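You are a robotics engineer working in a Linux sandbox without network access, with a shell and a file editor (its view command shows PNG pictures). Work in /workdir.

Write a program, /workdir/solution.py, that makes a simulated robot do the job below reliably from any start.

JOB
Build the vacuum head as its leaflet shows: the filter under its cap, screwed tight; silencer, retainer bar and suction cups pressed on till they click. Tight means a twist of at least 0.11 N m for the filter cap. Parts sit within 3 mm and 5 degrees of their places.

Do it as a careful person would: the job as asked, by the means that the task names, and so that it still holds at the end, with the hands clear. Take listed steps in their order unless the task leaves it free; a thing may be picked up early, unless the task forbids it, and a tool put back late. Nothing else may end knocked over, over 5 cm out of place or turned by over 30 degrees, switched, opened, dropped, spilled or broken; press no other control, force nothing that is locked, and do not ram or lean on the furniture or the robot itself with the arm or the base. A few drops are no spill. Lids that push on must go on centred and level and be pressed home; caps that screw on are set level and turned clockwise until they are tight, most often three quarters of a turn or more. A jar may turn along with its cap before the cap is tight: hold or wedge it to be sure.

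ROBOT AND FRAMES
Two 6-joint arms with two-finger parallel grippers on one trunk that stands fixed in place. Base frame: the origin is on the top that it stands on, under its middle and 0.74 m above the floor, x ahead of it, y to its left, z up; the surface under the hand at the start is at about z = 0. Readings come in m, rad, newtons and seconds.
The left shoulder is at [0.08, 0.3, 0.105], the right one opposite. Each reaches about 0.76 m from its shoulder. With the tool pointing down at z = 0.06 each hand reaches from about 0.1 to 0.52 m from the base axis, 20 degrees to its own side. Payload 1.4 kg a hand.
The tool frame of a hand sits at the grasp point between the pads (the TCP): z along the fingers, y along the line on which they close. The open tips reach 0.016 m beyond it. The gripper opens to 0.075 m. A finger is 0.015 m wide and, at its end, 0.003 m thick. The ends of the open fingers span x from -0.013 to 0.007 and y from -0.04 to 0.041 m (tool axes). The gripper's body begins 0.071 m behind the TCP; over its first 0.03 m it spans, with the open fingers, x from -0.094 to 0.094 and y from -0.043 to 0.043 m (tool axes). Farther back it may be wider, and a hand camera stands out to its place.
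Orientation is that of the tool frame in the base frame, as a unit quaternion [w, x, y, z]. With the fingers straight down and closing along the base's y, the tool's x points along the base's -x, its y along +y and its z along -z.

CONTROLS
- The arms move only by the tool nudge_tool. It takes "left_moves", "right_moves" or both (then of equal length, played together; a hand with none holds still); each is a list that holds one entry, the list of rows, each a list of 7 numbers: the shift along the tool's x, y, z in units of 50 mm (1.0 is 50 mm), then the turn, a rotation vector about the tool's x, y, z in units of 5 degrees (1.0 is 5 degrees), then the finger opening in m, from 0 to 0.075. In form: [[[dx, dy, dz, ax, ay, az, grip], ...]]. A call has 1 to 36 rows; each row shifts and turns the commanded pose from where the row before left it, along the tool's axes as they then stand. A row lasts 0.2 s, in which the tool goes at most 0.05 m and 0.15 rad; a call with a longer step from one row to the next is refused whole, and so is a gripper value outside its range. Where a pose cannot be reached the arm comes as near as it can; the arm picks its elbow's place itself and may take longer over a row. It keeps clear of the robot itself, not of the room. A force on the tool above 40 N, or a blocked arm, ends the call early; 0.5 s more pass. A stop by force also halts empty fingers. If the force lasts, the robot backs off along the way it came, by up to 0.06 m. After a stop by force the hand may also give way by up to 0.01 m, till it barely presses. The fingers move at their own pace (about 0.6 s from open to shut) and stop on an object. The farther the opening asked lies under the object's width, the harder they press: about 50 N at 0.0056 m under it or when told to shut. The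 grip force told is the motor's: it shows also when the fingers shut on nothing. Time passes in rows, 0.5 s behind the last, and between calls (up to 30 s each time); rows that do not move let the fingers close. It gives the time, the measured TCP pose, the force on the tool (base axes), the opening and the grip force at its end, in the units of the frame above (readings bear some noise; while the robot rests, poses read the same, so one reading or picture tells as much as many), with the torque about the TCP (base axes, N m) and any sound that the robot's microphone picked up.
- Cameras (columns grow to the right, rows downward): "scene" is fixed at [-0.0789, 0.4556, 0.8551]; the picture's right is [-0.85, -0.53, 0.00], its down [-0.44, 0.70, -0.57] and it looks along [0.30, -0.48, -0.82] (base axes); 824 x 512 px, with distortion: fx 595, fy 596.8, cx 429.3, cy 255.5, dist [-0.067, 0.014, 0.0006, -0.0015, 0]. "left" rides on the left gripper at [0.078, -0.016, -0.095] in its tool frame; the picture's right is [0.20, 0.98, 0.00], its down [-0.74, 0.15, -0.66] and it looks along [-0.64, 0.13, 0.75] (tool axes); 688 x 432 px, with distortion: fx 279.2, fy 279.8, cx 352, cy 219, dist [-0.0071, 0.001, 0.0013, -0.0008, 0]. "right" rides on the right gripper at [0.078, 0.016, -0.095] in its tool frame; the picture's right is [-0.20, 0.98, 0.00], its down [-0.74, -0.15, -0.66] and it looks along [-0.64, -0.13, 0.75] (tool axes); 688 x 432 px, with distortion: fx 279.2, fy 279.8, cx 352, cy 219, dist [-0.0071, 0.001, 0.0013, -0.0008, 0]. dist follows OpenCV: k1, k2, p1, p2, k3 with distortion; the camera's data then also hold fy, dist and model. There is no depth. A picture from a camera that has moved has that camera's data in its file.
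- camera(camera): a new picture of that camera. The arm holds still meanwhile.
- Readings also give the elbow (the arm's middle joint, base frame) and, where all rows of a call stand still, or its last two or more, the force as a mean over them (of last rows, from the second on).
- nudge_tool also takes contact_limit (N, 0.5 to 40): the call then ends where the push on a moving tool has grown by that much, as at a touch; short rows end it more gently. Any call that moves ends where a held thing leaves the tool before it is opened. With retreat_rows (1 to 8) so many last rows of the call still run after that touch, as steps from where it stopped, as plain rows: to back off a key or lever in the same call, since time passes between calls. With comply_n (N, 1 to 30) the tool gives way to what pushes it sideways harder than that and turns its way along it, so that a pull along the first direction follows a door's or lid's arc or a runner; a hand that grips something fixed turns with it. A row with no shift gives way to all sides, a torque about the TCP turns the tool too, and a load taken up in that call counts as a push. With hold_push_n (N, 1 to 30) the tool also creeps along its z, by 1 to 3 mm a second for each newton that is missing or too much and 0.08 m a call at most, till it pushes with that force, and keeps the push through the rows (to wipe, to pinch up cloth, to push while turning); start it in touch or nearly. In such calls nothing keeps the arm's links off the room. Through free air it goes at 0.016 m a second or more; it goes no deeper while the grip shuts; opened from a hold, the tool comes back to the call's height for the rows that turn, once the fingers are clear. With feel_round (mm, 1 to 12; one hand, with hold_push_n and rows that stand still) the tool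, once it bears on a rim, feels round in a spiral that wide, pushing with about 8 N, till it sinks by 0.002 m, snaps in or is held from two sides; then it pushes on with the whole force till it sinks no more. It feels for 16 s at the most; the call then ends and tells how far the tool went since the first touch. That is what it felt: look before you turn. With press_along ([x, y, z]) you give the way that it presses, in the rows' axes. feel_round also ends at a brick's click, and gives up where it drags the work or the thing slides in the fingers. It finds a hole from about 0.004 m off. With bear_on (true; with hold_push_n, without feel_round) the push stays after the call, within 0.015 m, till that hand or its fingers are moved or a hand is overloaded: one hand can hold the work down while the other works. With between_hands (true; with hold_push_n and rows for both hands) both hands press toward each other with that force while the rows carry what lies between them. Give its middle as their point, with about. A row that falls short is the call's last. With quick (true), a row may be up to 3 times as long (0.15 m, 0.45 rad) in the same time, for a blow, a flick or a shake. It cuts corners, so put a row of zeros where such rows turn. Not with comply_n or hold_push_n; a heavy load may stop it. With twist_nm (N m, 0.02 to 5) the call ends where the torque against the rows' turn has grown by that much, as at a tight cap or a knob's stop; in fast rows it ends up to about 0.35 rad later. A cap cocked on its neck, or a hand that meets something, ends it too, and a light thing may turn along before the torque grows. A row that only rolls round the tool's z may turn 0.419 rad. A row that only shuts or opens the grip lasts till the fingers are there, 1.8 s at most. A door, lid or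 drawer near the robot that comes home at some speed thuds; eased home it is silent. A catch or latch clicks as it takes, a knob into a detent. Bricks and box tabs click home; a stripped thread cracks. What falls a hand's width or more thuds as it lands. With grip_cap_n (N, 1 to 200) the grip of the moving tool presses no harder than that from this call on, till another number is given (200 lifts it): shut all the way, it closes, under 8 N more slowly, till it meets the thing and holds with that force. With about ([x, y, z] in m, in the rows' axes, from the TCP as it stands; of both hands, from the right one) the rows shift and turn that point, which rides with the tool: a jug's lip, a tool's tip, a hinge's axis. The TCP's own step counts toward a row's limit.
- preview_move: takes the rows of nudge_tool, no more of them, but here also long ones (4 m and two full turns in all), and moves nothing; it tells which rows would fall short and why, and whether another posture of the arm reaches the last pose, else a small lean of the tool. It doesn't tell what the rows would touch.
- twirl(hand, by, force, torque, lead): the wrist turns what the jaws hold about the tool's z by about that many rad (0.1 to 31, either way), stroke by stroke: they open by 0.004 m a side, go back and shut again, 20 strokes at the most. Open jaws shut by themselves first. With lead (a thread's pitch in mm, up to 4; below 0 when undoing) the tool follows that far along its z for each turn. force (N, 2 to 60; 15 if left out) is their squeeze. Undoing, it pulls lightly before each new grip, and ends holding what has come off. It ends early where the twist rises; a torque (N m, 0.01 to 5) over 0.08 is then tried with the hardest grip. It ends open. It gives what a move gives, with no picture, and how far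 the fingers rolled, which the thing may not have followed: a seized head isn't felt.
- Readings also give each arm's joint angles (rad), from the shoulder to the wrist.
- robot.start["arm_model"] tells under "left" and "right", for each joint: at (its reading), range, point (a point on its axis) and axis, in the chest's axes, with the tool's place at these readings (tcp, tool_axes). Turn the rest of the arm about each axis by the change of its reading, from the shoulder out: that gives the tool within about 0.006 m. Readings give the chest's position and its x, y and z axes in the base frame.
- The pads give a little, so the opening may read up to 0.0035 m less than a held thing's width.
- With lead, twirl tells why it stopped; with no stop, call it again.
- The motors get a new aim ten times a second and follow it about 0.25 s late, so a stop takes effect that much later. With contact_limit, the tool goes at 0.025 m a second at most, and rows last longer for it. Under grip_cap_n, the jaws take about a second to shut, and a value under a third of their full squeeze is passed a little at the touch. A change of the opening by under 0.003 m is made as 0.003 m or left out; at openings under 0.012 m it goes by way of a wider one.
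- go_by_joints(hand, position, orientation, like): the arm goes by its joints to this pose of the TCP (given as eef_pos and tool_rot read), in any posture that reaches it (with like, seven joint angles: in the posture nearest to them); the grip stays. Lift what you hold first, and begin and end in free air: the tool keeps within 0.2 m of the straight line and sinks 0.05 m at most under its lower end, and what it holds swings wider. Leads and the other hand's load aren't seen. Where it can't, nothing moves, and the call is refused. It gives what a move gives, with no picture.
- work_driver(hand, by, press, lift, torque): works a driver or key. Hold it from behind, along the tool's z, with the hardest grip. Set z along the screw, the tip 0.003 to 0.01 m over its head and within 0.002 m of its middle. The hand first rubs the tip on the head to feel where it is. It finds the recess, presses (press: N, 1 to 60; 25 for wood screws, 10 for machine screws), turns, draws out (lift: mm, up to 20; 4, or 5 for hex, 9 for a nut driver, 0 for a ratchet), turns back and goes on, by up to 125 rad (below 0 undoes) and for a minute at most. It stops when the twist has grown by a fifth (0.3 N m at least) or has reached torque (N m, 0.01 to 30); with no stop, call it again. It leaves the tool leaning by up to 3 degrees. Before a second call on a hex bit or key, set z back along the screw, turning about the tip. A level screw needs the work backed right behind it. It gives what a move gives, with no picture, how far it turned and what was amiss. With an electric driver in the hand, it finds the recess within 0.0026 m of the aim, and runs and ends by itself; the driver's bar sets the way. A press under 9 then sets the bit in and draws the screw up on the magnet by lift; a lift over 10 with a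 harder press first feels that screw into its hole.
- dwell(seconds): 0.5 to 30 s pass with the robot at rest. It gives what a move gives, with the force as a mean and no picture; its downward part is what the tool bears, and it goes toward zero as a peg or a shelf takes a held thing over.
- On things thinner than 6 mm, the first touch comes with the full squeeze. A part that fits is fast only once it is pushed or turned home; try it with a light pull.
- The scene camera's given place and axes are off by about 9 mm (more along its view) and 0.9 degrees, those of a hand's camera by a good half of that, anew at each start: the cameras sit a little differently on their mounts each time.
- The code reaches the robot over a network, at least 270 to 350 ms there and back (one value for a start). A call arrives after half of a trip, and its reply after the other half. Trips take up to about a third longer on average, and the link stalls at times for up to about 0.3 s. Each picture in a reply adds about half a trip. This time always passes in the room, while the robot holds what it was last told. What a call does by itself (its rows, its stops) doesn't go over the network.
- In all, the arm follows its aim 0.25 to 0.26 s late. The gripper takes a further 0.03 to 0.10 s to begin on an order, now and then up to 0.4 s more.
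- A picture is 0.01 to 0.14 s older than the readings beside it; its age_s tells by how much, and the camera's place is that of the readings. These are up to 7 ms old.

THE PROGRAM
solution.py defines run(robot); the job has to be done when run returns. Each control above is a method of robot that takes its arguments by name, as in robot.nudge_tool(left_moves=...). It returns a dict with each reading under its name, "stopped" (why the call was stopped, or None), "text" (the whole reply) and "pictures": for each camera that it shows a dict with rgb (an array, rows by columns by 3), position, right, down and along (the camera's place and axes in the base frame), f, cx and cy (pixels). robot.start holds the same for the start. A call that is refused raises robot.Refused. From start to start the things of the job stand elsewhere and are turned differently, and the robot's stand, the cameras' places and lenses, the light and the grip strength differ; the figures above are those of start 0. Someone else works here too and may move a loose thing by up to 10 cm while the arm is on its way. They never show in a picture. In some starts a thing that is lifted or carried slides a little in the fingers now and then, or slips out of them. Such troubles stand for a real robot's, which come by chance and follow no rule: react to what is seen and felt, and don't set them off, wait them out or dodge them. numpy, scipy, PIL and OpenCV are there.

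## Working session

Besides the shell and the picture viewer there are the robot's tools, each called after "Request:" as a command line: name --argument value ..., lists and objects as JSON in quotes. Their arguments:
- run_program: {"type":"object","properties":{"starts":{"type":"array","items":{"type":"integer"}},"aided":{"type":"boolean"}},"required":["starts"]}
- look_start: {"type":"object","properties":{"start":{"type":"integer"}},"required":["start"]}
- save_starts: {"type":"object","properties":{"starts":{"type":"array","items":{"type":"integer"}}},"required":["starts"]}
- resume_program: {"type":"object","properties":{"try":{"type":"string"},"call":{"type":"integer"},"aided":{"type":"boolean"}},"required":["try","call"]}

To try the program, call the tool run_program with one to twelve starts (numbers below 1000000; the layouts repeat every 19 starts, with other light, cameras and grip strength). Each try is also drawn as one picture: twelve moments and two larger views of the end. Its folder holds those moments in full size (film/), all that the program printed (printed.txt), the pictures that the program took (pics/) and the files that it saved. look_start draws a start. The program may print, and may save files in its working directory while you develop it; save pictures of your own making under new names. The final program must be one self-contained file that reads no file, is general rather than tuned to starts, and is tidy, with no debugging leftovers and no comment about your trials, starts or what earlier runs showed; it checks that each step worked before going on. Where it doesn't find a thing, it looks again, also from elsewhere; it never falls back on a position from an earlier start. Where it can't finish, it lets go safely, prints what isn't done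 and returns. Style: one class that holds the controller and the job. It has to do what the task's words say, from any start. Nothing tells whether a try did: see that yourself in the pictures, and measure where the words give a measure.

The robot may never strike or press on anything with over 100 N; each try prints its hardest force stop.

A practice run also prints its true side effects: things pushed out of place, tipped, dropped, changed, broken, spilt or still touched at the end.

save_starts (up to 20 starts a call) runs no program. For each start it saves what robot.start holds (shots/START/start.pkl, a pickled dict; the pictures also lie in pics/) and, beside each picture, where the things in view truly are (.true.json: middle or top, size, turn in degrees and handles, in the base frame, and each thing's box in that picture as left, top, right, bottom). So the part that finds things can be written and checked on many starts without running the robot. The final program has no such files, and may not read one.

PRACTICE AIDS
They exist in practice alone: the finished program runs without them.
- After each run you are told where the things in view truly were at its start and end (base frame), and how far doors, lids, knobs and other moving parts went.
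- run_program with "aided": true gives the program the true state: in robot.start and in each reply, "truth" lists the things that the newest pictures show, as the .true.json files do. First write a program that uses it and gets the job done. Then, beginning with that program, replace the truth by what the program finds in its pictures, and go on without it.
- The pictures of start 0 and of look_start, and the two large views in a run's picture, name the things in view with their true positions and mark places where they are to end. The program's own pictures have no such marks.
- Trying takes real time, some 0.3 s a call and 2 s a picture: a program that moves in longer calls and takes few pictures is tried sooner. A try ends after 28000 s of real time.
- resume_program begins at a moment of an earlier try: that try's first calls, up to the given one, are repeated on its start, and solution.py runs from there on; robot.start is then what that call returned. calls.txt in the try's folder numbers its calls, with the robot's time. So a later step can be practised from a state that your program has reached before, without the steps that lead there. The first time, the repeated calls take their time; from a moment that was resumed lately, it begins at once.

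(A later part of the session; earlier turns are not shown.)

```bash
cd /workdir && cat src/a_geom.py src/b_vision.py src/c_hand.py
```

```text
"""Builds the vacuum head: filter, cap, silencer, four stems, retainer bar, four suction cups.

Poses are 4x4 matrices. The world is the base frame with the table top at z = 0. The arms' readings are
calibrated against pictures of the body, and parts are located by fitting their outlines to the pictures.
"""
import re
from contextlib import suppress
from functools import lru_cache
from itertools import chain, dropwhile, islice, product
from types import SimpleNamespace as Record

import cv2
import numpy as np
from scipy.spatial import ConvexHull
from scipy.spatial.transform import Rotation

MM = 0.001
DEG = np.pi / 180
UP = np.array([0.0, 0.0, 1.0])
SIDE = {"left": 1, "right": -1}
OTHER = {"left": "right", "right": "left"}


def require(condition, setback):
    """Ends the present attempt at a step unless the condition holds."""
    if not condition:
        raise RuntimeError(setback)


def changed(record, **changes):
    """A copy of the record with some entries changed."""
    return Record(**{**vars(record), **changes})


# ---------------------------------------------------------------- geometry

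def unit(vector):
    return vector / np.maximum(np.linalg.norm(vector, axis=-1, keepdims=True), 1e-12)


def shift(x=0.0, y=0.0, z=0.0):
    """The pose, or stack of poses, of a translation."""
    offset = np.stack(np.broadcast_arrays(x, y, z), -1)
    pose = np.tile(np.eye(4), offset.shape[:-1] + (1, 1))
    pose[..., :3, 3] = offset
    return pose


def turn(axis, angle):
    """The pose, or stack of poses, of a rotation about the axis 'x', 'y' or 'z'."""
    i, j = {"x": (1, 2), "y": (2, 0), "z": (0, 1)}[axis]
    pose = np.tile(np.eye(4), np.shape(angle) + (1, 1))
    pose[..., i, i] = pose[..., j, j] = np.cos(angle)
    pose[..., j, i] = np.sin(angle)
    pose[..., i, j] = -np.sin(angle)
    return pose


def to_pose(step):
    """The pose of a shift and a rotation vector, given as six numbers."""
    step = np.asarray(step, float)
    pose = shift(step[..., 0], step[..., 1], step[..., 2])
    pose[..., :3, :3] = Rotation.from_rotvec(step[..., 3:]).as_matrix()
    return pose


def to_step(pose):
    """The shift and rotation vector of a pose, as six numbers."""
    return np.concatenate([pose[..., :3, 3], Rotation.from_matrix(pose[..., :3, :3]).as_rotvec()], -1)


def inverse(pose):
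    return np.linalg.inv(pose)


def apply(pose, points):
    """Carries points by a pose, or by each of a stack of poses."""
    return np.asarray(points) @ np.swapaxes(pose[..., :3, :3], -1, -2) + (
        pose[:3, 3] if pose.ndim == 2 else pose[..., None, :3, 3])


def axis_pose(point, axis):
    """A pose at the point with its z along the axis."""
    z = unit(np.asarray(axis, float))
    x = unit(np.cross([0.0, 1.0, 0.0] if abs(z[2]) > 0.9 else UP, z))
    pose = shift(*point)
    pose[:3, :3] = np.c_[x, np.cross(z, x), z]
    return pose


def level(pose, height):
    """The upright pose at that height with the place and heading of this one."""
    return shift(*pose[:2, 3], height) @ turn("z", np.arctan2(pose[1, 0], pose[0, 0]))


def righted(pose, axis):
    """The pose, turned about its origin by as little as brings its z onto the axis."""
    swing = unit(np.cross(pose[:3, 2], axis)) * angle_between(pose[:3, 2], axis)
    return to_pose([*pose[:3, 3], *swing]) @ shift(*-pose[:3, 3]) @ pose


def between(start, end, count):
    """So many evenly spaced poses on the straight way from start to end, the end among them."""
    shares = np.arange(1, count + 1)[:, None] / count
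    return start @ to_pose(shares * to_step(inverse(start) @ end))


def angle_between(a, b):
    return np.arccos(np.clip(np.sum(unit(a) * unit(b), -1), -1, 1))


def hull(points):
    """The convex solid round the points, as rows (normal, offset) of its faces."""
    return np.unique(ConvexHull(points).equations.round(6), axis=0)


def corners(xs, ys, zs):
    return np.array(list(product(xs, ys, zs)), float)


def prism(radius, low, high, x=0.0, y=0.0):
    """The corners of an upright many-sided prism round a cylinder."""
    angles = np.arange(10) * np.pi / 5
    ring = radius / np.cos(np.pi / 10) * np.c_[np.cos(angles), np.sin(angles)] + [x, y]
    return np.array([[*point, z] for point in ring for z in (low, high)])


def placed(pose, solid):
    return solid @ inverse(pose)


def distance_to(solid, points):
    """A lower bound of the points' distances from a solid; below zero inside it."""
    return (points @ solid[:, :3].T + solid[:, 3]).max(-1)


def hidden(points, eye, solids):
    """Which points have one of the solids between them and the eye."""
    covered = np.zeros(len(points), bool)
    for solid in solids:
        near, far = points @ solid[:, :3].T + solid[:, 3], solid[:, :3] @ eye + solid[:, 3]
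        cross = near / np.where(near == far, 1e-12, near - far)
        enter = np.where(near > 0, np.where(far > 0, 1.0, cross), 0.0).max(1)
        leave = np.where(far > 0, np.where(near > 0, 0.0, cross), 1.0).min(1)
        covered |= enter < leave
    return covered


# ---------------------------------------------------------------- arm

SHOULDER = (0.06, 0.3, 0.105)
SHOULDER_OFFSET, UPPER_ARM, FOREARM, FOREARM_BEND, WRIST = 0.02, 0.264, 0.2523, 0.2405, 0.074
WRIST_TO_TCP = shift(0.044, 0.0, 0.1662)
JOINT_LOW = np.array([-2.0, -1.53, 0.04, -1.53, -1.53, -2.05])
JOINT_HIGH = np.array([2.0, 2.05, 3.05, 1.53, 1.53, 2.05])
JOINT_STIFFNESS = np.array([300.0, 300.0, 300.0, 10.0, 10.0, 10.0])  # N m for each rad


def arm_frames(hand, joints):
    """The frames of shoulder, elbow, forearm's end, wrist and tool for (stacks of) six joint angles."""
    q = np.moveaxis(np.asarray(joints), -1, 0)
    shoulder = (shift(SHOULDER[0], SHOULDER[1] * SIDE[hand], SHOULDER[2]) @ turn("z", q[0])
                @ shift(SHOULDER_OFFSET) @ turn("y", q[1]))
    elbow = shoulder @ shift(z=UPPER_ARM) @ turn("y", q[2] - FOREARM_BEND)
    end = elbow @ shift(z=FOREARM) @ turn("y", q[3] + FOREARM_BEND)
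    wrist = end @ shift(z=WRIST) @ turn("x", q[4])
    return shoulder, elbow, end, wrist, wrist @ turn("z", q[5]) @ WRIST_TO_TCP


def arm_joints(hand, tool):
    """The joint angles for (stacks of) tool poses, and how far they stay inside their ranges."""
    wrist = tool @ inverse(WRIST_TO_TCP)
    x, y, z = np.moveaxis(wrist[..., :3, 3] - np.multiply(SHOULDER, [1, SIDE[hand], 1]), -1, 0)
    swing = np.arctan2(y, x)
    axes = turn("z", -swing) @ wrist
    pitch = (np.arctan2(axes[..., 0, 2], axes[..., 2, 2]) + np.pi / 2) % (2 * np.pi) - np.pi / 2
    out, up = np.hypot(x, y) - SHOULDER_OFFSET - WRIST * np.sin(pitch), z - WRIST * np.cos(pitch)
    cosine = (out ** 2 + up ** 2 - UPPER_ARM ** 2 - FOREARM ** 2) / (2 * UPPER_ARM * FOREARM)
    bend = np.arccos(np.clip(cosine, -1, 1))
    lean = np.arctan2(out, up) - np.arctan2(FOREARM * np.sin(bend), UPPER_ARM + FOREARM * np.cos(bend))
    joints = np.stack([swing, lean, bend + FOREARM_BEND, pitch - lean - bend - FOREARM_BEND,
                       -np.arcsin(np.clip(axes[..., 1, 2], -1, 1)),
                       np.arctan2(axes[..., 1, 0], axes[..., 1, 1])], -1)
    slack = np.minimum(joints - JOINT_LOW, JOINT_HIGH - joints).min(-1)
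    return joints, np.minimum(np.minimum(slack, 3 * (0.95 - cosine)), 5 * (np.hypot(x, y) - 0.07))


def true_tool(hand, joints, errors):
    """Where the tool truly is, given the errors of the joints' zeros, stiffness, arm's stand and hand."""
    shoulder, elbow, end, wrist, tool = arm_frames(hand, joints)
    weights = [(elbow, 1.2), (end, 0.9), (wrist, 0.4), (tool @ shift(-0.04, 0, -0.12), 0.7)]
    load = np.zeros(np.shape(joints))
    for k, (frame, axis) in enumerate([(shoulder, 1), (elbow, 1), (end, 1), (wrist, 0)]):
        lever = sum(mass * (place[..., :3, 3] - frame[..., :3, 3]) for place, mass in weights[k:])
        load[..., k + 1] = -9.81 * np.cross(frame[..., :3, axis], lever)[..., 2]
    stand = shift(SHOULDER[0], SHOULDER[1] * SIDE[hand])
    bent = arm_frames(hand, joints + errors[:6] + errors[6:12] * load)[-1]
    return stand @ to_pose(errors[12:18]) @ inverse(stand) @ bent @ to_pose(errors[18:])


ARM_ERROR_SPREAD = np.r_[[0.03] * 6, 1e-6, 0.002, 0.003, 0.01, 0.02, 1e-6,
                         [0.006] * 3, [0.01] * 3, [0.0007] * 3, [0.005] * 3]


# ---------------------------------------------------------------- pictures

ANY, DARK, BRIGHT = np.zeros(3), np.full(3, -0.33), np.full(3, 0.33)
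BRASS, BLUE = np.array([0.25, 0.35, -0.6]), np.array([-0.55, 0.0, 0.55])
GREEN, ORANGE = np.array([-0.45, 0.8, -0.35]), np.array([0.6, -0.3, -0.3])
NO_FIT = Record(pose=np.eye(4), information=np.zeros((6, 6)), quality=0.0, count=0)


def make_view(picture):
    """A picture with its lens data and the camera's pose as read."""
    axes = np.array([picture["right"], picture["down"], picture["along"]], float).T
    pose = shift(*picture["position"])
    pose[:3, :3] = Rotation.from_matrix(axes).as_matrix()
    return Record(rgb=cv2.GaussianBlur(np.asarray(picture["rgb"], np.uint8), (0, 0), 0.6), pose=pose,
                  focal=np.array([picture["f"], picture.get("fy", picture["f"])]),
                  centre=np.array([picture["cx"], picture["cy"]]),
                  dist=np.array(picture.get("dist", np.zeros(5)), float), blockers=[])


def project(view, points):
    """The pixels of world points; those behind or far beside the camera land outside the picture."""
    local = (points - view.pose[:3, 3]) @ view.pose[:3, :3]
    depth = np.maximum(local[..., 2], 1e-3)
    x, y = np.clip(local[..., 0] / depth, -2, 2), np.clip(local[..., 1] / depth, -2, 2)
    k1, k2, p1, p2, k3 = view.dist
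    r = x * x + y * y
    gain = 1 + r * (k1 + r * (k2 + r * k3))
    return view.centre + view.focal * np.stack([x * gain + 2 * p1 * x * y + p2 * (r + 2 * x * x),
                                                y * gain + p1 * (r + 2 * y * y) + 2 * p2 * x * y], -1)


def inside(view, pixels, border=3):
    return np.all((pixels > border) & (pixels < np.array(view.rgb.shape[1::-1]) - 1 - border), -1)


def sample(image, pixels, how=cv2.INTER_LINEAR):
    """The image's values at a two-dimensional array of pixels."""
    values = cv2.remap(image, pixels.astype(np.float32), None, how, borderMode=cv2.BORDER_REPLICATE)
    return values.astype(np.float32)


def stacked(pieces):
    """Joins tuples of arrays entry by entry."""
    return tuple(np.vstack(column) for column in zip(*pieces))


def circle_edge(x, y, z, radius, count):
    """Points, tangents and outward directions of a level circle."""
    angles = (np.arange(count) + 0.5) * 2 * np.pi / count
    outward = np.c_[np.cos(angles), np.sin(angles), np.zeros(count)]
    return np.array([x, y, z]) + radius * outward, np.cross(UP, outward), outward


def box_edge(xs, ys, z, spacing):
    """Points, tangents and outward directions of a level rectangle."""
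    loop = corners(xs, ys, [z])[[0, 2, 3, 1, 0]]
    points, tangents = [], []
    for start, end in zip(loop, loop[1:]):
        count = max(2, int(np.linalg.norm(end - start) / spacing))
        points.append(np.linspace(start, end, count + 2)[1:-1])
        tangents.append(np.tile(unit(end - start), (count, 1)))
    return np.vstack(points), np.vstack(tangents), np.cross(np.vstack(tangents), UP)


def upright_edges(xs, ys, zs):
    """Points, tangents and outward directions of the upright edges of a box round the origin."""
    points = corners(xs, ys, zs)
    return points, np.tile(UP, (len(points), 1)), unit(np.sign(points) * [1, 1, 0])


def edge_model(edges, solids=()):
    """Joins (edge, look, side) entries; side 1 keeps the edge where it faces the eye, -1 where it faces away."""
    points, tangents, outward = stacked(edge for edge, _, _ in edges)
    looks = np.vstack([np.tile(look, (len(edge[0]), 1)) for edge, look, _ in edges])
    sides = np.concatenate([np.full(len(edge[0]), side) for edge, _, side in edges])

    def outline(eye):
        facing = np.sum(unit(eye - points) * outward, 1)
        keep = ((sides == 0) | (sides * facing > 0.08)) & ~hidden(points, eye, solids)
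        normals = np.cross(points - eye, tangents)
        normals *= np.sign(np.sum(normals * outward, 1))[:, None]
        return points[keep], normals[keep], looks[keep]

    return outline


def meets_profile(profile, points, eye):
    """Which lines of sight through the points meet the round solid with this (z, radius) profile."""
    (low, radius), (rise, growth) = profile[:-1].T, np.diff(profile, axis=0).T
    slope = growth / np.maximum(rise, 1e-9)
    x, y, z = points.T[:, :, None]
    dx, dy, dz = unit(points - eye).T[:, :, None]
    dz = np.where(np.abs(dz) < 1e-6, 1e-6, dz)
    ends = np.sort([(low - z) / dz, (low + rise - z) / dz], 0)
    width, widening = radius + slope * (z - low), slope * dz
    a, b = dx * dx + dy * dy - widening ** 2, x * dx + y * dy - width * widening
    t = np.array([*ends, np.clip(-b / np.maximum(a, 1e-9), *ends)])
    return ((a * t * t + 2 * b * t + x * x + y * y - width ** 2 < 0).any(0) & (rise > 0)).any(1)


def round_outline(profile, look, holes=(), bands=()):
    """The silhouette of a round part about its z, its dark holes (z, radius, facing) and bands (low, high, radius)."""
    rim_points, rim_tangents, rim_outward = stacked(circle_edge(0, 0, z, radius, 12 + int(radius / 0.0006))
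                                                    for z, radius in profile)
    sides = np.array([(*point, (end[1] - start[1]) / (end[0] - start[0])) for start, end in zip(profile, profile[1:])
                      for point in np.linspace(start, end, int((end[0] - start[0]) / 0.002) + 2)[1:-1]] * 2)
    heights, radii, slopes = sides.T
    flanks = np.repeat([1, -1], len(sides) // 2)
    hole_edges = [(circle_edge(0, 0, z, radius, 10 + int(radius / MM)), z, facing) for z, radius, facing in holes]
    band_edges = [(circle_edge(0, 0, z, radius, 20), side)
                  for low, high, radius in bands for z, side in ((low, -1), (high, 1))]

    def outline(eye):
        cosine = (radii + slopes * (eye[2] - heights)) / max(np.hypot(eye[0], eye[1]), 1e-9)
        angles = np.arctan2(eye[1], eye[0]) + flanks * np.arccos(np.clip(cosine, -1, 1))
        outward = np.c_[np.cos(angles), np.sin(angles), np.zeros(len(angles))]
        real = np.abs(cosine) < 1
        points = np.vstack([rim_points, (radii[:, None] * outward + heights[:, None] * UP)[real]])
        normals = np.vstack([np.cross(rim_points - eye, rim_tangents), (outward - slopes[:, None] * UP)[real]])
        normals = unit(normals * np.sign(np.sum(normals * np.vstack([rim_outward, outward[real]]), 1))[:, None])
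        keep = ~meets_profile(profile, points + 0.0002 * normals, eye)
        found = [(points[keep], normals[keep], np.tile(look, (keep.sum(), 1)))]
        for (points, tangents, outward), z, facing in hole_edges:
            if facing * unit(eye - z * UP)[2] > 0.45:
                normals = np.cross(points - eye, tangents)
                found.append((points, normals * np.sign(np.sum(normals * outward, 1))[:, None],
                              np.tile(DARK * look.any(), (len(points), 1))))
        for (points, tangents, outward), side in band_edges:
            front = np.sum(unit(eye - points) * outward, 1) > 0.4
            normals = np.cross(points - eye, tangents)[front]
            found.append((points[front], normals * np.sign(side * normals[:, 2:]), np.tile(DARK, (front.sum(), 1))))
        return stacked(found)

    return outline


def slab_outline(xs, ys, height, look, holes):
    """The silhouette of a slab, and the holes (x, y, radius) in it where it is seen from above."""
    points, tangents, outward = stacked(box_edge(xs, ys, z, 0.004) for z in (0.0, height))
    upward = np.sign(points[:, 2] - height / 2)
    hole_outline = edge_model([(circle_edge(x, y, height, radius, 14), ANY, 0) for x, y, radius in holes])

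    def outline(eye):
        keep = (np.sum((eye - points) * outward, 1) > 0) != (upward * (eye - points)[:, 2] > 0)
        normals = np.cross(points - eye, tangents)
        normals *= np.sign(np.sum(normals * (points - height / 2 * UP), 1))[:, None]
        rim = points[keep], normals[keep], np.tile(look, (keep.sum(), 1))
        return stacked([rim, hole_outline(eye)]) if unit(eye - height * UP)[2] > 0.45 else rim

    return outline


def moved_outline(outline, pose):
    back = inverse(pose)

    def moved(eye):
        points, normals, looks = outline(apply(back, eye))
        return apply(pose, points), normals @ back[:3, :3], looks

    return moved


def visible_outline(view, outline, pose):
    """The outline's points that the view can show: (points, pixels, picture normals, pixel gradients, looks)."""
    local = inverse(view.pose) @ pose
    points, normals, looks = outline(inverse(local)[:3, 3])
    world = apply(pose, points)
    pixels = project(view, world)
    keep = inside(view, pixels, 5) & ~hidden(world, view.pose[:3, 3], view.blockers)
    across = (normals @ local[:3, :3].T)[:, :2]
    length = np.maximum(np.linalg.norm(across, axis=1), 1e-12)
    slopes = normals * (view.focal[0] / (length * np.maximum(apply(local, points)[:, 2], 1e-3)))[:, None]
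    return points[keep], pixels[keep], unit(across)[keep], slopes[keep], looks[keep]


def contrast(inner, outer, looks):
    """How clearly the colour changes from inner to outer in the way that the looks expect, from 0 to 1."""
    change = np.log(inner + 12) - np.log(outer + 12)
    expected = np.where(looks.any(-1), np.sum(change * looks, -1), np.abs(change).mean(-1))
    return np.clip(expected / 0.2, 0, 1)


def find_edges(view, pixels, across, looks, reach):
    """Seeks an edge along each normal; gives the offsets in pixels and the edges' clearness."""
    steps = np.arange(-reach - 2, reach + 2.1, 0.5)
    line = pixels[:, None] + steps[:, None] * across[:, None]
    along = 0.8 * across[:, None, ::-1] * [1, -1]
    colours = np.maximum(sum(sample(view.rgb, line + k * along, cv2.INTER_CUBIC) for k in (-1, 0, 1)) / 3, 0)
    slope = np.linalg.norm(colours[:, 4:-2] - colours[:, 2:-4], axis=2)
    before, peak, after = slope[:, :-2], slope[:, 1:-1], slope[:, 2:]
    clear = contrast(colours[:, 1:-7], colours[:, 7:-1], looks[:, None]) * ((peak >= before) & (peak > after))
    offsets = steps[4:-4] + 0.25 * (after - before) / np.maximum(2 * peak - before - after, 1e-6)
    merit = clear * peak ** 0.3 * np.exp(-0.5 * (steps[4:-4] / reach) ** 2)
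    best = np.arange(len(pixels)), merit.argmax(1)
    return np.clip(offsets[best], -reach, reach), np.where(clear[best] > 0.2, clear[best], 0.0)


def fit_outline(views, outline, guess, spread, reaches, start=None, wobble=1e-5):
    """Fits a thing's pose to its edges in the views.

    spread is the guess's uncertainty in the thing's axes and wobble that of each camera's place. The result has
    the pose, the information that the pictures gave on it, the share of the outline that was found (quality)
    and the number of its points in view (count).
    """
    pose = guess if start is None else start
    prior = np.diag(np.r_[spread, 0.25, np.repeat(np.broadcast_to(wobble, len(views)), 3)] ** -2.0)
    drift = np.zeros(len(prior))
    result = changed(NO_FIT, pose=pose)
    for reach in reaches:
        found = []
        for k, view in enumerate(views):
            own = slice(7 + 3 * k, 10 + 3 * k)
            points, pixels, across, slopes, looks = visible_outline(view, outline, pose @ shift(*drift[own]))
            if len(points):
                rows = np.c_[slopes, np.cross(points, slopes), np.ones(len(points)),
                             np.zeros((len(points), 3 * len(views)))]
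                rows[:, own] = slopes
                found.append((rows, *find_edges(view, pixels, across, looks, reach)))
        if not found:
            break
        rows, offsets, clear = (np.concatenate(column) for column in zip(*found))
        drift[:6], step = to_step(inverse(guess) @ pose), np.zeros(len(prior))
        for scale in np.geomspace(reach, max(0.4, reach / 6), 6):
            weights = clear / (1 + ((offsets - rows @ step) / scale) ** 2) ** 2 / max(0.7, reach / 3) ** 2
            normal = rows.T @ (weights[:, None] * rows) + prior
            step = np.linalg.solve(normal, rows.T @ (weights * offsets) - prior @ drift)
        pose = pose @ to_pose(step[:6])
        drift[7:] += step[7:]
        near = np.abs(offsets - rows @ step) < 0.7 + 0.0002 * np.linalg.norm(rows[:, :3], axis=1)
        result = Record(pose=pose, count=len(rows), quality=float(np.mean(near & (clear > 0))),
                        information=np.linalg.inv(np.linalg.inv(normal)[:6, :6]) - prior[:6, :6])
    return result


def slide_onto_edges(view, outline, pose, reach):
    """Shifts a pose across the view, by up to reach pixels, to where its outline meets most edges."""
    points, pixels, across, _, looks = visible_outline(view, outline, pose)
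    if len(points) < 10:
        return pose
    moves = corners(np.arange(-reach, reach + 1, 1.5), np.arange(-reach, reach + 1, 1.5), [0])[:, :2]
    spots = pixels + moves[:, None]
    scores = contrast(sample(view.rgb, spots - 2.5 * across), sample(view.rgb, spots + 2.5 * across), looks).sum(1)
    depth = apply(inverse(view.pose) @ pose, points)[:, 2].mean()
    return shift(*view.pose[:3, :2] @ (moves[scores.argmax()] / view.focal * depth)) @ pose


# ---------------------------------------------------------------- hand

FULL_OPENING = 0.075
MOUNT = {"left": to_pose([0.078, -0.0163, -0.0945, -0.5995, -0.4879, 1.3045]),
         "right": to_pose([0.078, 0.0163, -0.0945, -0.514, -0.6327, 1.6896])}
FINGER_BACK = MM * np.array([(6.3, 3.3, 11.4), (6.3, 5.3, 0.5), (6.5, 7.9, -13.7), (6.5, 14.7, -29.8),
                             (6.7, 19.3, -41.4), (6.3, 22.8, -48.6)])
FINGER_SLOPE = MM * np.array([(2.1, 0.1, 15.7), (-5, 0.1, 15.5), (-17.3, 0.1, 1.6), (-26.2, 0.7, -8.2),
                              (-39, 1.5, -22.7), (-51, 2.3, -36.1)])
FINGER_SECTIONS = MM * np.array([(-5, 3, 2.5, 16), (-9, 6.5, 3.5, 11), (-31, 6.5, 8, -14), (-76, 6.5, 25, -60),
                                 (-90, 6.5, 25, -76)])  # least x, greatest x, thickness, z
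FINGERTIP = 0.016


def finger_outline(opening):
    edges = []
    for side, (line, outward) in product((1, -1), ((FINGER_BACK, 1), (FINGER_SLOPE, -1))):
        line = (line + [0, opening / 2, 0]) * [1, side, 1]
        for start, end in zip(line, line[1:]):
            edge = (np.linspace(start, end, 11)[1::2], np.tile(unit(end - start), (5, 1)),
                    np.tile([0, side * outward, 0.3], (5, 1)))
            edges.append((edge, DARK, 0))
    return edge_model(edges)


def beads(start, end, radius, spacing):
    """A row of balls (x, y, z, radius) from start to end."""
    count = int(np.linalg.norm(np.subtract(end, start)) / spacing) + 2
    return np.c_[np.linspace(start, end, count), np.full(count, radius)]


@lru_cache(maxsize=None)
def hand_shape(hand, opening_mm):
    """The hand in the tool frame: convex solids, and balls along its edges."""
    solids, balls = [], []
    for side in (1, -1):
        rings = [corners([low, high], [opening_mm * MM / 2, opening_mm * MM / 2 + thick], [z]) * [1, side, 1]
                 for low, high, thick, z in FINGER_SECTIONS]
        for first, second, spacing in zip(rings, rings[1:], (0.01, 0.007, 0.016, 0.02)):
            balls += [beads(a, b, 0.0, spacing)[:-1] for a, b in zip(first, second)]
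        balls += [beads(rings[-1][k], rings[-1][k + 2], 0.0, 0.025) for k in (0, 1)]
        solids += [hull(np.vstack(rings[:3])), hull(np.vstack(rings[2:]))]
    palm = corners([-0.094, 0.007], [-0.048, 0.048], [-0.105, -0.071])
    solids += [hull(palm), hull(prism(0.036, -0.2, -0.1, x=-0.044))]
    balls += [beads(palm[k], palm[k + step], 0.0, 0.025) for k, step in ((1, 2), (5, 2), (0, 2), (4, 2))]
    balls += [beads((-0.044, 0, -0.125), (-0.044, 0, -0.17), 0.036, 0.03)]
    camera = MOUNT[hand][:3, 3] - 0.008 * MOUNT[hand][:3, 2]
    return Record(solids=solids, edges=np.vstack(balls),
                  camera=np.vstack([[*camera, 0.019], beads(camera, (-0.02, 0, -0.13), 0.009, 0.018)[1:]]))


def move_balls(pose, balls):
    centres = apply(pose, balls[:, :3])
    return np.concatenate([centres, np.broadcast_to(balls[:, 3:], centres.shape[:-1] + (1,))], -1)


def link_balls(hand, joints):
    """Balls that cover the arm's links, for (stacks of) joint angles."""
    shoulder, elbow, end, _, _ = arm_frames(hand, joints)
    return np.concatenate([move_balls(shoulder, beads((0, 0, 0.1), (0, 0, UPPER_ARM), 0.05, 0.06)),
                           move_balls(elbow, beads((0, 0, 0.05), (0, 0, FOREARM), 0.045, 0.06)),
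                           move_balls(end, np.array([[0, 0, WRIST, 0.04], [-0.05, 0, WRIST, 0.04]]))], -2)


def ball_gap(first, second):
    """The least gap between each of a stack of ball sets and one other set."""
    squares = ((first[..., :3] ** 2).sum(-1)[..., None] + (second[:, :3] ** 2).sum(-1)
               - 2 * first[..., :3] @ second[:, :3].T)
    return (np.sqrt(np.maximum(squares, 0)) - first[..., 3:] - second[:, 3]).min((-1, -2))


def solid_gap(balls, solids):
    """The least gap between each of a stack of ball sets and the solids."""
    return np.min([(distance_to(solid, balls[..., :3]) - balls[..., 3]).min(-1) for solid in solids], 0)


def hand_gaps(first, second, poses):
    """The gaps between the fingers, and between the rest, of two hands with the second at poses in the first."""
    fingers, bodies = [], [ball_gap(move_balls(poses, second.camera), first.camera)]
    for fixed, moved, carry in ((first, second, poses), (second, first, inverse(poses))):
        edges = move_balls(carry, moved.edges)
        fingers.append(solid_gap(edges, fixed.solids[:4]))
        bodies += [solid_gap(edges, fixed.solids[4:]), solid_gap(move_balls(carry, moved.camera), fixed.solids)]
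    return np.c_[np.min(fingers, 0), np.min(bodies, 0)]


def hand_pose(point, heading, pitch):
    """The tool at a point, its fingers leaning by pitch from straight down toward the compass heading."""
    return shift(*point) @ turn("z", heading) @ turn("y", np.pi - pitch)


def row_size(start, end, stride):
    """The step between two poses, as a share of what one row may cover."""
    step = to_step(inverse(start) @ end)
    return max(np.linalg.norm(step[:3]) / stride, np.linalg.norm(step[3:]) / min(0.135, 6 * stride))


BASES = [hull(np.vstack(points) + [0.06, 0.3 * side, 0]) for side in (1, -1)
         for points in (corners([-0.042, 0.042], [-0.105, 0.105], [-0.01, 0.022]), prism(0.055, 0, 0.15))]
BASES.append(hull(prism(0.06, -0.01, 0.3)))
FIXTURES = np.vstack([beads((0.06, 0.3, 0.03), (0.06, 0.3, 0.12), 0.062, 0.04),
                      beads((0.06, -0.3, 0.03), (0.06, -0.3, 0.12), 0.062, 0.04),
                      beads((0.0, 0.0, 0.03), (0.0, 0.0, 0.3), 0.065, 0.06)])
```

```bash
cd /workdir && cat src/d_body.py src/e_parts.py src/f_find.py
```

```text
# ---------------------------------------------------------------- body and boards

TOP = 0.065
STEM_HOLES = [(x * MM, -0.031) for x in (-42, -14, 14, 42)]
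SILENCER_HOLE, COLLAR = (0.040, 0.031), (-0.036, 0.031)
PADS = [(-0.0667, -0.0557), (0.0557, 0.0667)]
PAD_YS, PAD_TOP, COLLAR_TOP = (-0.0445, -0.0177), 0.0695, 0.077
BODY_SOLIDS = [hull(corners([-0.085, 0.085], [-0.07, 0.07], [-0.01, 0.012])),
               hull(corners([-0.07, 0.07], [-0.055, 0.055], [0, TOP])), hull(prism(0.0127, 0.06, COLLAR_TOP, *COLLAR)),
               *[hull(corners(xs, PAD_YS, [0.06, PAD_TOP])) for xs in PADS]]
BLOCK = (-0.0702, 0.0702), (-0.0552, 0.0552)
BODY_CORES = [hull(corners([-0.0695, 0.0695], [-0.0545, 0.0545], [0.027, 0.0645])),
              hull(prism(0.0115, 0.06, 0.0765, *COLLAR)),
              *[hull(corners(np.add(xs, [MM, -MM]), np.add(PAD_YS, [MM, -MM]), [0.06, 0.069])) for xs in PADS]]
BODY_SIDES = edge_model([(box_edge(*BLOCK, TOP, 0.004), ANY, 1), (box_edge(*BLOCK, 0.0255, 0.007), BRIGHT, 1),
                         (upright_edges(*BLOCK, np.arange(0.03, 0.063, 0.004)), ANY, 0),
                         (box_edge((-0.085, 0.085), (-0.07, 0.07), 0.0108, 0.006), DARK, -1),
                         *[(box_edge(xs, PAD_YS, PAD_TOP, 0.004), DARK, -1) for xs in PADS]], BODY_CORES)
BODY_TOP = edge_model([(box_edge(*BLOCK, TOP, 0.004), ANY, -1),
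                       *[(circle_edge(*hole, TOP, 0.0052, 14), DARK, 0) for hole in STEM_HOLES],
                       (circle_edge(*SILENCER_HOLE, TOP, 0.0061, 16), DARK, 0),
                       (circle_edge(*COLLAR, COLLAR_TOP, 0.00925, 20), DARK, 0),
                       *[(box_edge(xs, PAD_YS, TOP, 0.004), DARK, 1) for xs in PADS]], BODY_CORES)
BODY_COLLAR = moved_outline(round_outline(np.array([(TOP, 0.01265), (COLLAR_TOP, 0.01265)]), BRASS), shift(*COLLAR))


def body_outline(eye):
    """The body's edges; those on its top count only if it isn't seen edge-on."""
    pieces = [BODY_SIDES, BODY_COLLAR] + [BODY_TOP] * bool(unit(eye - TOP * UP)[2] > 0.14)
    return stacked(piece(eye) for piece in pieces)


CELL = 0.002
GRID = np.stack(np.meshgrid(np.arange(0.04, 0.58, CELL), np.arange(-0.62, 0.62, CELL), indexing="ij"), -1)


def level_picture(view, height):
    """The view laid out on the grid at that height, and where on it the view sees well."""
    points = np.dstack([GRID, np.full(GRID.shape[:2], height)])
    pixels = project(view, points)
    eye = view.pose[:3, 3]
    coarse = points[::2, ::2]
    covered = hidden(coarse.reshape(-1, 3), eye, view.blockers).reshape(coarse.shape[:2]).astype(np.uint8)
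    covered = cv2.resize(cv2.dilate(covered, np.ones((3, 3))), GRID.shape[1::-1], interpolation=cv2.INTER_NEAREST)
    return sample(view.rgb, pixels), inside(view, pixels) & (covered == 0) & (unit(eye - points)[..., 2] > 0.3)


def best_placements(score_at, angles, count):
    """The best level poses for a score map that depends on the angle, each well apart from the better ones."""
    peaks = []
    for angle in angles:
        scores = score_at(angle)
        cell = np.unravel_index(scores.argmax(), scores.shape)
        peaks.append((scores[cell], shift(*GRID[cell]) @ turn("z", angle)))
    chosen = []
    for _, pose in sorted(peaks, key=lambda peak: -peak[0]):
        if all(np.linalg.norm(to_step(inverse(other) @ pose) * [1, 1, 1, 0, 0, 0.1]) > 0.015 for other in chosen):
            chosen.append(pose)
    return chosen[:count]


def gathered(image, spots, angle):
    """For each cell, the sum of the image at the spots turned by the angle round it."""
    offsets = np.rint(np.asarray(spots) @ turn("z", angle)[:2, :2].T / CELL).astype(int)
    return sum(np.roll(image, -offset, (0, 1)) for offset in offsets)


def body_guesses(view):
    """Level poses at which the pattern of the body's top shows in a view."""
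    rgb, seen = level_picture(view, TOP + 0.003)
    if not seen.any():
        return []
    logs = np.log(rgb + 12)
    light = logs.mean(2)
    spots = np.clip(cv2.morphologyEx(light, cv2.MORPH_BLACKHAT, np.ones((11, 11))) / 0.5, 0, 1) * seen
    plain = cv2.blur(np.where(seen, 0.3 - spots - (light < np.median(light[seen]) - 0.3), 0), (3, 3))
    spots = cv2.blur(cv2.dilate(spots, np.ones((3, 3))), (3, 3))
    colour = logs @ BRASS
    brass = cv2.blur(np.clip((colour - np.median(colour[seen])) / 0.3, 0, 1) * seen, (9, 9))
    marks = STEM_HOLES + [SILENCER_HOLE] + [(np.mean(xs), y) for xs in PADS for y in (-0.039, -0.023)]
    blank = [(x, y) for x in (-0.045, -0.015, 0.015, 0.045) for y in (-0.012, 0.006)] + [(0, 0.03), (0.015, 0.04)]
    return best_placements(lambda angle: gathered(spots, marks, angle) + gathered(plain, blank, angle)
                           + 4 * gathered(brass, [COLLAR], angle), np.arange(0, 360, 4) * DEG, 4)


# ---------------------------------------------------------------- parts

def fit_part(views, kind, pose, axes, spread, wobble, reaches=(8, 6, 4, 3, 2, 2)):
    """Fits a part's pose; spread is its uncertainty at its middle, along and round the axes of another pose."""
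    frame = shift(*middle_of(kind, pose) - axes[:3, 3]) @ axes
    inner = inverse(frame) @ pose
    fit = fit_outline(views, moved_outline(kind.outline, inner), frame, spread, reaches, wobble=wobble)
    fit.pose = fit.pose @ inner
    return fit


def middle_of(kind, pose):
    return pose[..., :3, 3] + kind.length / 2 * pose[..., :3, 2]


def ring_balls(radius, z, x=0.0, y=0.0):
    points = circle_edge(x, y, z, radius, int(radius / 0.001) + 3)[0]
    return np.c_[points, np.zeros(len(points))]


def side_grasps(candidates, balls):
    """Yields (tool pose, width, overlap) for the (tool pose, width, contact line) in which the pads hold enough."""
    for pose, width, (start, end) in candidates:
        solids = hand_shape("left", round(width / MM)).solids
        line = apply(inverse(pose), np.linspace(start, end, 60)) + [0, width / 2 + MM, 0]
        overlap = np.mean(distance_to(solids[0], line) < 0) * np.linalg.norm(np.subtract(end, start))
        if overlap > 0.0075 and solid_gap(move_balls(inverse(pose), balls), solids) > -0.0008:
            yield pose, width, min(overlap, 0.018)


def end_grasps(length):
    """Yields the grasps that hold a round part between its two ends."""
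    for roll, depth in product((-90, 90), (0.005, 0.008, 0.011)):
        pose = hand_pose((0, 0, length / 2), 0.0, 90 * DEG) @ turn("z", roll * DEG) @ shift(0.002, 0, -depth)
        yield pose, length, 0.0


def grasp_table(grasps):
    poses, widths, overlaps = (np.array(column) for column in zip(*grasps))
    return Record(poses=poses, widths=widths, overlaps=overlaps)


def outside(solids, points, margin=0.0):
    """Which points are farther than the margin from all the solids."""
    return np.all([distance_to(solid, points) > margin for solid in solids], 0)


def scatter(solids, balls):
    """Random points inside the solids, and random points of a shell round them."""
    points = np.random.default_rng(0).uniform(balls[:, :3].min(0) - 0.015, balls[:, :3].max(0) + 0.015, (12000, 3))
    shell = outside(solids, points, 0.002) & ~outside(solids, points, 0.007)
    return points[~outside(solids, points, -MM)], points[shell]


def round_kind(name, look, squeeze, profile, zones, holes=(), bands=(), two_ended=False, lit_depth=1.0):
    """A round part with z from its lower end; zones (low, high, radius) may be gripped. All in mm."""
    profile, zones = np.array(profile) * MM, np.array(zones) * MM
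    length = profile[-1, 0]
    heights = np.arange(0.004, length, 0.005)
    radii = np.min([np.interp(heights + offset, *profile.T) for offset in (-0.002, 0, 0.002)], 0)
    balls = np.vstack([np.c_[np.outer(heights, UP), np.min([radii, heights, length - heights], 0)],
                       *[ring_balls(radius, z) for z, radius in profile[[0, profile[:, 1].argmax(), -1]]]])
    candidates = [(hand_pose(height * UP, 0.0, tilt * DEG) @ shift(0.001, 0, -depth), 2 * radius, (low * UP, high * UP))
                  for (low, high, radius), tilt, depth in product(zones, range(-165, 181, 15), (0.003, 0.0105))
                  for height in np.arange(low + 0.002, high, 0.004)]
    solids = [hull(prism(max(first[1], second[1]), first[0], second[0]))
              for first, second in zip(profile, profile[1:]) if second[0] - first[0] > 0.002]
    outline = round_outline(profile, look, [(z * MM, radius * MM, facing) for z, radius, facing in holes],
                            np.array(bands) * MM)
    return Record(name=name, look=look, squeeze=squeeze, length=length, radius=profile[:, 1].max(), balls=balls,
                  outline=outline, solids=solids, template=scatter(solids, balls), lit_depth=lit_depth,
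                  grasps=grasp_table([*side_grasps(candidates, balls), *end_grasps(length)]),
                  turns=turn("z", np.arange(24) * 15 * DEG), round=True, two_ended=two_ended)


def bar_kind():
    xs, ys, length = (-0.067, 0.067), (-0.016, 0.016), 0.011
    balls = np.vstack([beads((-0.063, y, z), (0.063, y, z), 0.004, 0.009) for y in (-0.012, 0, 0.012)
                       for z in (0.004, 0.007)])
    candidates = [(hand_pose((x, 0, 0.005), 0.0, tilt * DEG) @ shift(0.001, 0, -depth), 0.032,
                   ((xs[0], 0, 0.006), (xs[1], 0, 0.006)))
                  for x, tilt, depth in product(np.arange(-4, 5) * 0.014, range(-45, 46, 15), (0.007, 0.0105, 0.013))]
    outline = slab_outline(xs, ys, length, ORANGE, [(x, 0, 0.0066) for x, _ in STEM_HOLES])
    grasps, solids = grasp_table(side_grasps(candidates, balls)), [hull(corners(xs, ys, [0, length]))]
    grasps.overlaps -= 0.5 * np.abs(apply(grasps.poses, [[0, 0, 0.009]])[:, 0, 0])
    return Record(name="retainer bar", look=ORANGE, squeeze=45, length=length, radius=0.069, balls=balls,
                  outline=outline, solids=solids, template=scatter(solids, balls), lit_depth=1.0,
                  grasps=grasps, turns=turn("z", np.array([0, np.pi])), round=False, two_ended=True)


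FILTER = round_kind("filter", ANY, 18, [(0, 8), (1, 9), (33, 9), (34, 8)], [(1, 33, 9)],
                    [(0, 8.4, -1), (34, 8.4, 1)], two_ended=True, lit_depth=0.009)
CAP = round_kind("filter cap", GREEN, 22, [(0, 16.6), (38.2, 16.6), (41, 13.8)], [(0, 38, 16.6)], [(0, 13, -1)])
SILENCER = round_kind("silencer", DARK, 35, [(0, 4.7), (1, 5.7), (11, 5.7), (11, 9.5), (43.4, 9.5), (44.9, 8)],
                      [(11, 43, 9.7), (0, 11, 5.7)])
STEM = round_kind("stem", BRASS, 35, [(0, 4.1), (0.8, 4.9), (15, 4.9), (15, 8.5), (17.6, 8.5), (17.6, 6), (43.9, 6),
                                  (45.4, 4.8), (45.4, 3.5), (51.6, 3.5), (52.9, 2.5)], [(18, 44, 6), (1, 15, 4.9)],
                  bands=[(6.7, 8.5, 4.9)])
CUP = round_kind("suction cup", BLUE, 18, [(0, 8.1), (9.6, 8.1), (11.8, 10.3), (14.4, 8.1), (16.9, 10.3), (19.4, 8.1),
                                       (24, 10.6)], [(11, 24, 10.4), (0, 10, 8.1)])
BAR = bar_kind()


def step(kind, place, height, entry, rest=0.0, caught=0.006, play=0.0007, snaps=False):
    """A part's seat on the body.

    The part meets its mate entry above the seat and rests loosely at rest above the seat. It has been caught by
    its mate when it is within caught of that, which it is if it comes down within about play of its axis.
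    It is brought in rise above the seat: a cup over the tops of its neighbours, which a touch would tilt.
    """
    return Record(kind=kind, seat=shift(*place, height), entry=entry, rest=rest, caught=caught, play=play, snaps=snaps,
                  rise=0.012 + (kind.length if kind is CUP else entry))


STEPS = [step(FILTER, COLLAR, TOP, 0.012), step(CAP, COLLAR, TOP, 0.034, 0.005, 0.0035, 0.0004),
         step(SILENCER, SILENCER_HOLE, 0.054, 0.011, 0.0015, 0.005, snaps=True),
         *[step(STEM, hole, 0.05, 0.015) for hole in STEM_HOLES],
         step(BAR, (0, STEM_HOLES[0][1]), PAD_TOP, 0.0335, 0.0015, snaps=True),
         *[step(CUP, hole, 0.0954, 0.0076, 0.0045, snaps=True) for hole in STEM_HOLES]]

SLAB = hull(corners([-0.1, 0.1], [-0.07, 0.07], [-0.01, 0.008]))
SLAB_EDGES = [(box_edge((-0.1, 0.1), (-0.07, 0.07), 0.008, 0.008), ANY, 0),
              (box_edge((-0.055, 0.055), (-0.0675, -0.056), 0.008, 0.006), BRIGHT, 0)]
LABEL = hull(corners([-0.055, 0.055], [-0.0675, -0.056], [0, 0.016]))
RACK = hull(corners([-0.09, 0.09], [-0.04, -0.016], [0, 0.026]))
STEM_BOARD = Record(
    solids=[SLAB, RACK], dark_spots=[(x, -0.028) for x in np.arange(-0.08, 0.081, 0.016)],
    balls=np.vstack([beads((x, 0.012, 0.011), (x, 0.058, 0.011), 0.0035, 0.006) for x in (-0.028, 0.028)]),
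    outline=edge_model(SLAB_EDGES + [(box_edge((-0.09, 0.09), (-0.04, -0.016), 0.026, 0.006), ANY, 0)],
                       [RACK + [0, 0, 0, MM]]))
PINS = [(x, -0.028) for x in (-0.072, -0.024, 0.024, 0.072)]
CUP_BOARD = Record(
    solids=[SLAB], dark_spots=PINS + [(x + dx, 0.032) for x in (-0.064, 0.064) for dx in (-0.008, 0, 0.008)],
    balls=np.vstack([ring_balls(0.012, 0.012, -0.064, 0.032) + [0, 0, 0, 0.003], [[0.064, 0.032, 0.01, 0.01]],
                     ring_balls(0.008, 0.018, 0.064, 0.032) + [0, 0, 0, 0.0025],
                     [[*pin, 0.012, 0.0035] for pin in PINS]]),
    outline=edge_model(SLAB_EDGES + [(circle_edge(-0.064, 0.032, 0.014, 0.0135, 40), DARK, -1),
                                     (circle_edge(0.064, 0.032, 0.02, 0.01, 40), DARK, -1)]))


# ---------------------------------------------------------------- finding things

VOXEL = 0.004
VOXELS = np.stack(np.meshgrid(np.arange(0.08, 0.56, VOXEL), np.arange(-0.6, 0.6, VOXEL),
                              np.arange(VOXEL / 2, 0.072, VOXEL), indexing="ij"), -1).astype(np.float32)
# Shades are logarithms of lightness, of red over green and of yellow over blue, all relative to the table's.
SHADES = {"filter": (0.55, 0.05, 0.06), "filter cap": (-0.42, -0.5, 0.11), "silencer": (-0.75, 0.0, 0.0),
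          "stem": (-0.4, 0.22, 0.95), "retainer bar": (-0.24, 0.78, 0.8), "suction cup": (-0.43, -0.44, -0.72),
          "teal": (-0.28, -0.42, -0.19), "table": (0.0, 0.0, 0.0), "plate": (-0.64, -0.1, -0.2)}
TO_SHADE = np.array([[1 / 3, 1, 0.5], [1 / 3, -1, 0.5], [1 / 3, 0, -1]], np.float32)


def pixel_weights(view):
    """How much every fourth pixel tells about the bench: nothing if it shows a blocker, most if it looks down."""
    eye, pixels = view.pose[:3, 3], np.dstack(np.meshgrid(*(np.arange(2, size, 4) for size in view.rgb.shape[1::-1])))
    rays = np.dstack([(pixels - view.centre) / view.focal, np.ones(pixels.shape[:2])]) @ view.pose[:3, :3].T
    floor = eye + rays * (0.008 - eye[2]) / np.minimum(rays[..., 2:], -0.05)
    covered = hidden(floor.reshape(-1, 3), eye, view.blockers).reshape(floor.shape[:2]).astype(np.uint8)
    return np.maximum(-unit(rays)[..., 2] - 0.25, 0) * (cv2.dilate(covered, np.ones((3, 3))) == 0)


def with_shades(views):
    """Yields the views of one camera with each pixel's lightness and the number of its nearest shade."""
    pictures = [np.log(view.rgb + np.float32(12)) @ TO_SHADE for view in views]
    cast = np.median([picture[::8, ::8] for picture in pictures], (0, 1, 2))
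    for view, picture in zip(views, pictures):
        shades = picture - cast
        grey = (np.abs(shades[2::4, 2::4, 1:]).max(-1) < 0.1) & (pixel_weights(view) > 0.2)
        shades[..., 0] -= np.median(shades[2::4, 2::4, 0][grey]) if grey.any() else 0
        light = np.clip(shades[..., 0], -0.5, 0.5)
        around = cv2.medianBlur(np.uint8(np.clip(shades[2::4, 2::4, 0] * 100 + 128, 0, 255)), 25)
        shades[..., 0] -= np.maximum(cv2.resize((around - np.float32(128)) / 100, light.shape[::-1]), -0.3)
        distances = [(shades - np.float32(shade)) ** 2 @ np.float32([0.15, 1, 1]) for shade in SHADES.values()]
        yield changed(view, light=light, shades=np.argmin(distances, 0).astype(np.uint8))


def vote(views):
    """For each shade, the share of the views that show it at each voxel; under "light", the mean lightness."""
    points = VOXELS.reshape(-1, 3)
    sums = np.zeros((len(points), len(SHADES) + 2), np.float32)
    for view in views:
        pixels = project(view, points)
        seen = np.flatnonzero(inside(view, pixels))
        column, row = np.rint(pixels[seen]).astype(int).T
        weight = pixel_weights(view)[row // 4, column // 4]
        sums[seen, view.shades[row, column]] += weight
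        sums[seen, -2] += weight * view.light[row, column]
        sums[seen, -1] += weight
    shares = (sums[:, :-1] / (sums[:, -1:] + 0.3)).T.reshape(-1, *VOXELS.shape[:3])
    return dict(zip([*SHADES, "light"], shares))


def voxel_values(volume, points):
    cells = np.clip(np.rint((points - VOXELS[0, 0, 0]) / VOXEL).astype(int), 0, np.array(volume.shape) - 1)
    return volume[cells[..., 0], cells[..., 1], cells[..., 2]]


def carved(volume, solids, margin):
    """The volume with nothing left in and near the solids."""
    volume, cells = volume.copy(), np.nonzero(volume)
    volume[cells] *= outside(solids, VOXELS[cells], margin)
    return volume


def nearest_views(views, point, count):
    """The views that show a point best."""
    seen = [view for view in views if inside(view, project(view, point), 12)
            and not hidden(point[None], view.pose[:3, 3], view.blockers)[0]]
    return sorted(seen, key=lambda view: np.linalg.norm(view.pose[:3, 3] - point))[:count]


def find_leaflets(votes):
    """The half-space behind the leaflets, from their bright lower edge."""
    poses = np.array([shift(x) @ turn("z", yaw * DEG) for x in np.arange(0.38, 0.55, 0.002) for yaw in range(-5, 6)])
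    front, behind = (voxel_values(votes["light"], apply(poses, corners(xs, np.arange(-0.4, 0.4, 0.01), [0])))
                     for xs in ([-0.004, -0.008], [0.002, 0.006]))
    return placed(poses[(behind - front).sum(1).argmax()], np.array([[-0.82, 0.0, 0.572, -0.002]]))


def find_cloth(votes, leaflets):
    """Solids round the folded shirts, which are teal or as yellow as brass."""
    layer = ((votes["stem"] + votes["teal"])[..., 5] > 0.6) & outside([leaflets], VOXELS[..., 5, :])
    layer = cv2.morphologyEx(cv2.morphologyEx(layer.astype(np.uint8), cv2.MORPH_CLOSE, np.ones((3, 3))),
                             cv2.MORPH_OPEN, np.ones((9, 9)))
    count, patches = cv2.connectedComponents(layer)
    flats = [VOXELS[patches == k, 0, :2] for k in range(1, count)]
    return [hull(np.vstack([np.c_[flat, np.full(len(flat), z)] for z in (-0.01, 0.028)]))
            for flat in flats if len(flat) * VOXEL ** 2 > 0.003]


def find_boards(votes, views, solids):
    """The boards that show outside the solids, found by their bright labels and their outlines."""
    points = np.dstack([GRID, np.full(GRID.shape[:2], 0.007)])
    light = voxel_values(votes["light"], points)
    detail = np.clip(light - cv2.blur(light, (25, 25)), -0.2, 0.2) * outside(solids, points, 0.005)
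    label = [(x, -0.062) for x in np.arange(-0.05, 0.051, 0.01)]
    edges = [(x, y) for x in (-0.103, 0.103) for y in (-0.05, 0, 0.05)] + [(x, -0.073) for x, _ in label[::2]]
    boards, kinds = [], [STEM_BOARD, CUP_BOARD]
    while kinds:
        guesses = best_placements(lambda angle: 1.5 * gathered(detail, label, angle) - gathered(
            detail, edges + kinds[0].dark_spots, angle), np.arange(0, 360, 3) * DEG, 4)
        fits = [(fit_outline(nearest_views(views, guess[:3, 3] + 0.01 * UP, 6), kind.outline, guess @ turn("z", yaw),
                             [0.005, 0.005, 0.001, 0.005, 0.005, 0.05], (8, 5, 3, 2), wobble=0.0007), k)
                for guess, yaw, (k, kind) in product(guesses, (0, np.pi), enumerate(kinds))]
        fit, k = max(fits, key=lambda pair: pair[0].quality)
        if fit.quality < 0.45:
            break
        boards.append(Record(kind=kinds.pop(k), pose=level(fit.pose, 0.0)))
        detail *= outside([placed(boards[-1].pose, SLAB)], points)
    return boards


def resting_poses(kind):
    """The ways in which a part may stand, lie or lean on the table or a board, its middle over the origin."""
    attitudes, bases = turn("z", np.arange(0, 180, 6) * DEG), (0, 0.007, 0.014)
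    if kind.round:
        attitudes, bases = np.concatenate([
            turn("z", np.arange(0, 360 if tilt % 180 else 1, 15) * DEG) @ turn("x", tilt * DEG)
            for tilt in (0, 60, 75, 90, 105, 120, 180) if tilt <= 90 or not kind.two_ended]), (0, 0.009)
    poses = attitudes @ shift(z=-kind.length / 2)
    balls = move_balls(poses, kind.balls)
    return np.concatenate([shift(z=base - (balls[..., 2] - balls[..., 3]).min(1)) @ poses for base in bases])


def template(kind, pose):
    """Points inside a part, where it shows its shade, and points of a shell round them."""
    points = [apply(pose, spots) for spots in kind.template]
    lowest = max(points[0][:, 2].max() - kind.lit_depth, 0.0)
    return [spots[spots[:, 2] > lowest][:80] for spots in points]


def template_scores(share, kind, poses):
    """For each pose, shifted to each column of voxels, by how much the votes inside exceed those round it."""
    rim, (rows, columns, _) = 22, share.shape
    padded = np.pad(np.moveaxis(share, 2, 0), [(0, 2), (rim, rim), (rim, rim)], "edge")
    scores = np.zeros((len(poses), rows, columns), np.float32)
    for score, pose in zip(scores, poses):
        for points, sign in zip(template(kind, pose), (1, -1)):
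            cells = np.rint(points / VOXEL + [rim, rim, -0.5]).astype(int)
            score += sign * sum(padded[z, x:x + rows, y:y + columns] for x, y, z in cells) / len(cells)
    return scores


def painted(view, kind):
    """The view with the pixels of the kind's shade in a colour that fits its look, and all others grey."""
    colour = np.uint8(128 + 120 * (kind.look if kind.look.any() else BRIGHT))
    rgb = np.where((view.shades == list(SHADES).index(kind.name))[..., None], colour, np.uint8(128))
    return changed(view, rgb=cv2.GaussianBlur(rgb, (0, 0), 1.2))


def best_fit(kind, starts, views):
    """The best fit of a part from one of the poses, either way round, or from a little along its axis."""
    masks = [painted(view, kind) for view in views]

    def refined(pose, rough=True):
        lean = 0.02 if abs(pose[2, 2]) > 0.99 else 0.2
        spread = [0.005, 0.005, 0.004, lean, lean, 0.2]
        if rough:
            pose = fit_part(masks, kind, pose, np.eye(4), spread, 0.0007, (10, 6, 4)).pose
        return fit_part(views, kind, pose, np.eye(4), spread, 0.0007, (4, 3, 2))

    ways = [np.eye(4), shift(z=kind.length) @ turn("x", np.pi)][:1 if kind.two_ended else 2]
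    fits = [refined(pose @ way) for pose, way in product(starts, ways)]
    best = max(fits, key=lambda fit: fit.quality)
    if best.quality < 0.8:
        fits += [refined(best.pose @ way @ shift(z=along * MM), False)
                 for way, along in product(ways, (-14, -10, -6, -3, 0, 3, 6, 10, 14))]
        fits.append(refined(max(fits, key=lambda fit: fit.quality * fit.count).pose, False))
    most = max(fit.count for fit in fits)
    return max(fits, key=lambda fit: fit.quality * (fit.count / max(most, 1)) ** 0.3)


def find_parts(kind, share, views, count, doubt):
    """The poses of up to count parts of a kind, from the votes for its shade, the views and the doubt of a pose."""
    attitudes = resting_poses(kind)
    scores, columns = template_scores(share, kind, attitudes), VOXELS[..., 0, :2]
    found = []
    for _ in range(count + 6):
        if scores.max() < 0.1 or sum(merit > 1.15 for merit, _ in found) == count:
            break
        near = np.linalg.norm(columns - columns.reshape(-1, 2)[scores.max(0).argmax()], axis=-1) < 0.013
        poses = shift(*columns[near][scores[:, near].argmax(1)].T) @ attitudes
        starts = []
        for pose in poses[np.argsort(-scores[:, near].max(1) - (np.abs(poses[:, 2, 2]) > 0.99))]:
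            if all(abs(pose[:3, 2] @ other[:3, 2]) < 0.85 for other in starts):
                starts.append(pose)
        scores[:, near] = 0
        seen = nearest_views(views, middle_of(kind, starts[0]), 7)
        if len(seen) < 3:
            continue
        fit = best_fit(kind, starts[:4], seen)
        inner, shell = template(kind, fit.pose)
        if not len(inner):
            continue
        peak = voxel_values(share, inner).mean() - voxel_values(share, shell).mean()
        merit = fit.quality + peak - doubt(fit.pose)
        if fit.quality > 0.45 and peak > 0.15 and merit > 0.85:
            found.append((merit, fit.pose))
            share = carved(share, [placed(fit.pose, solid) for solid in kind.solids], 0.002)
            scores[:, np.linalg.norm(columns[..., None, :] - inner[::4, :2], axis=-1).min(-1) < 0.008] = 0
    return [pose for _, pose in sorted(found, key=lambda pair: -pair[0])[:count]]
```

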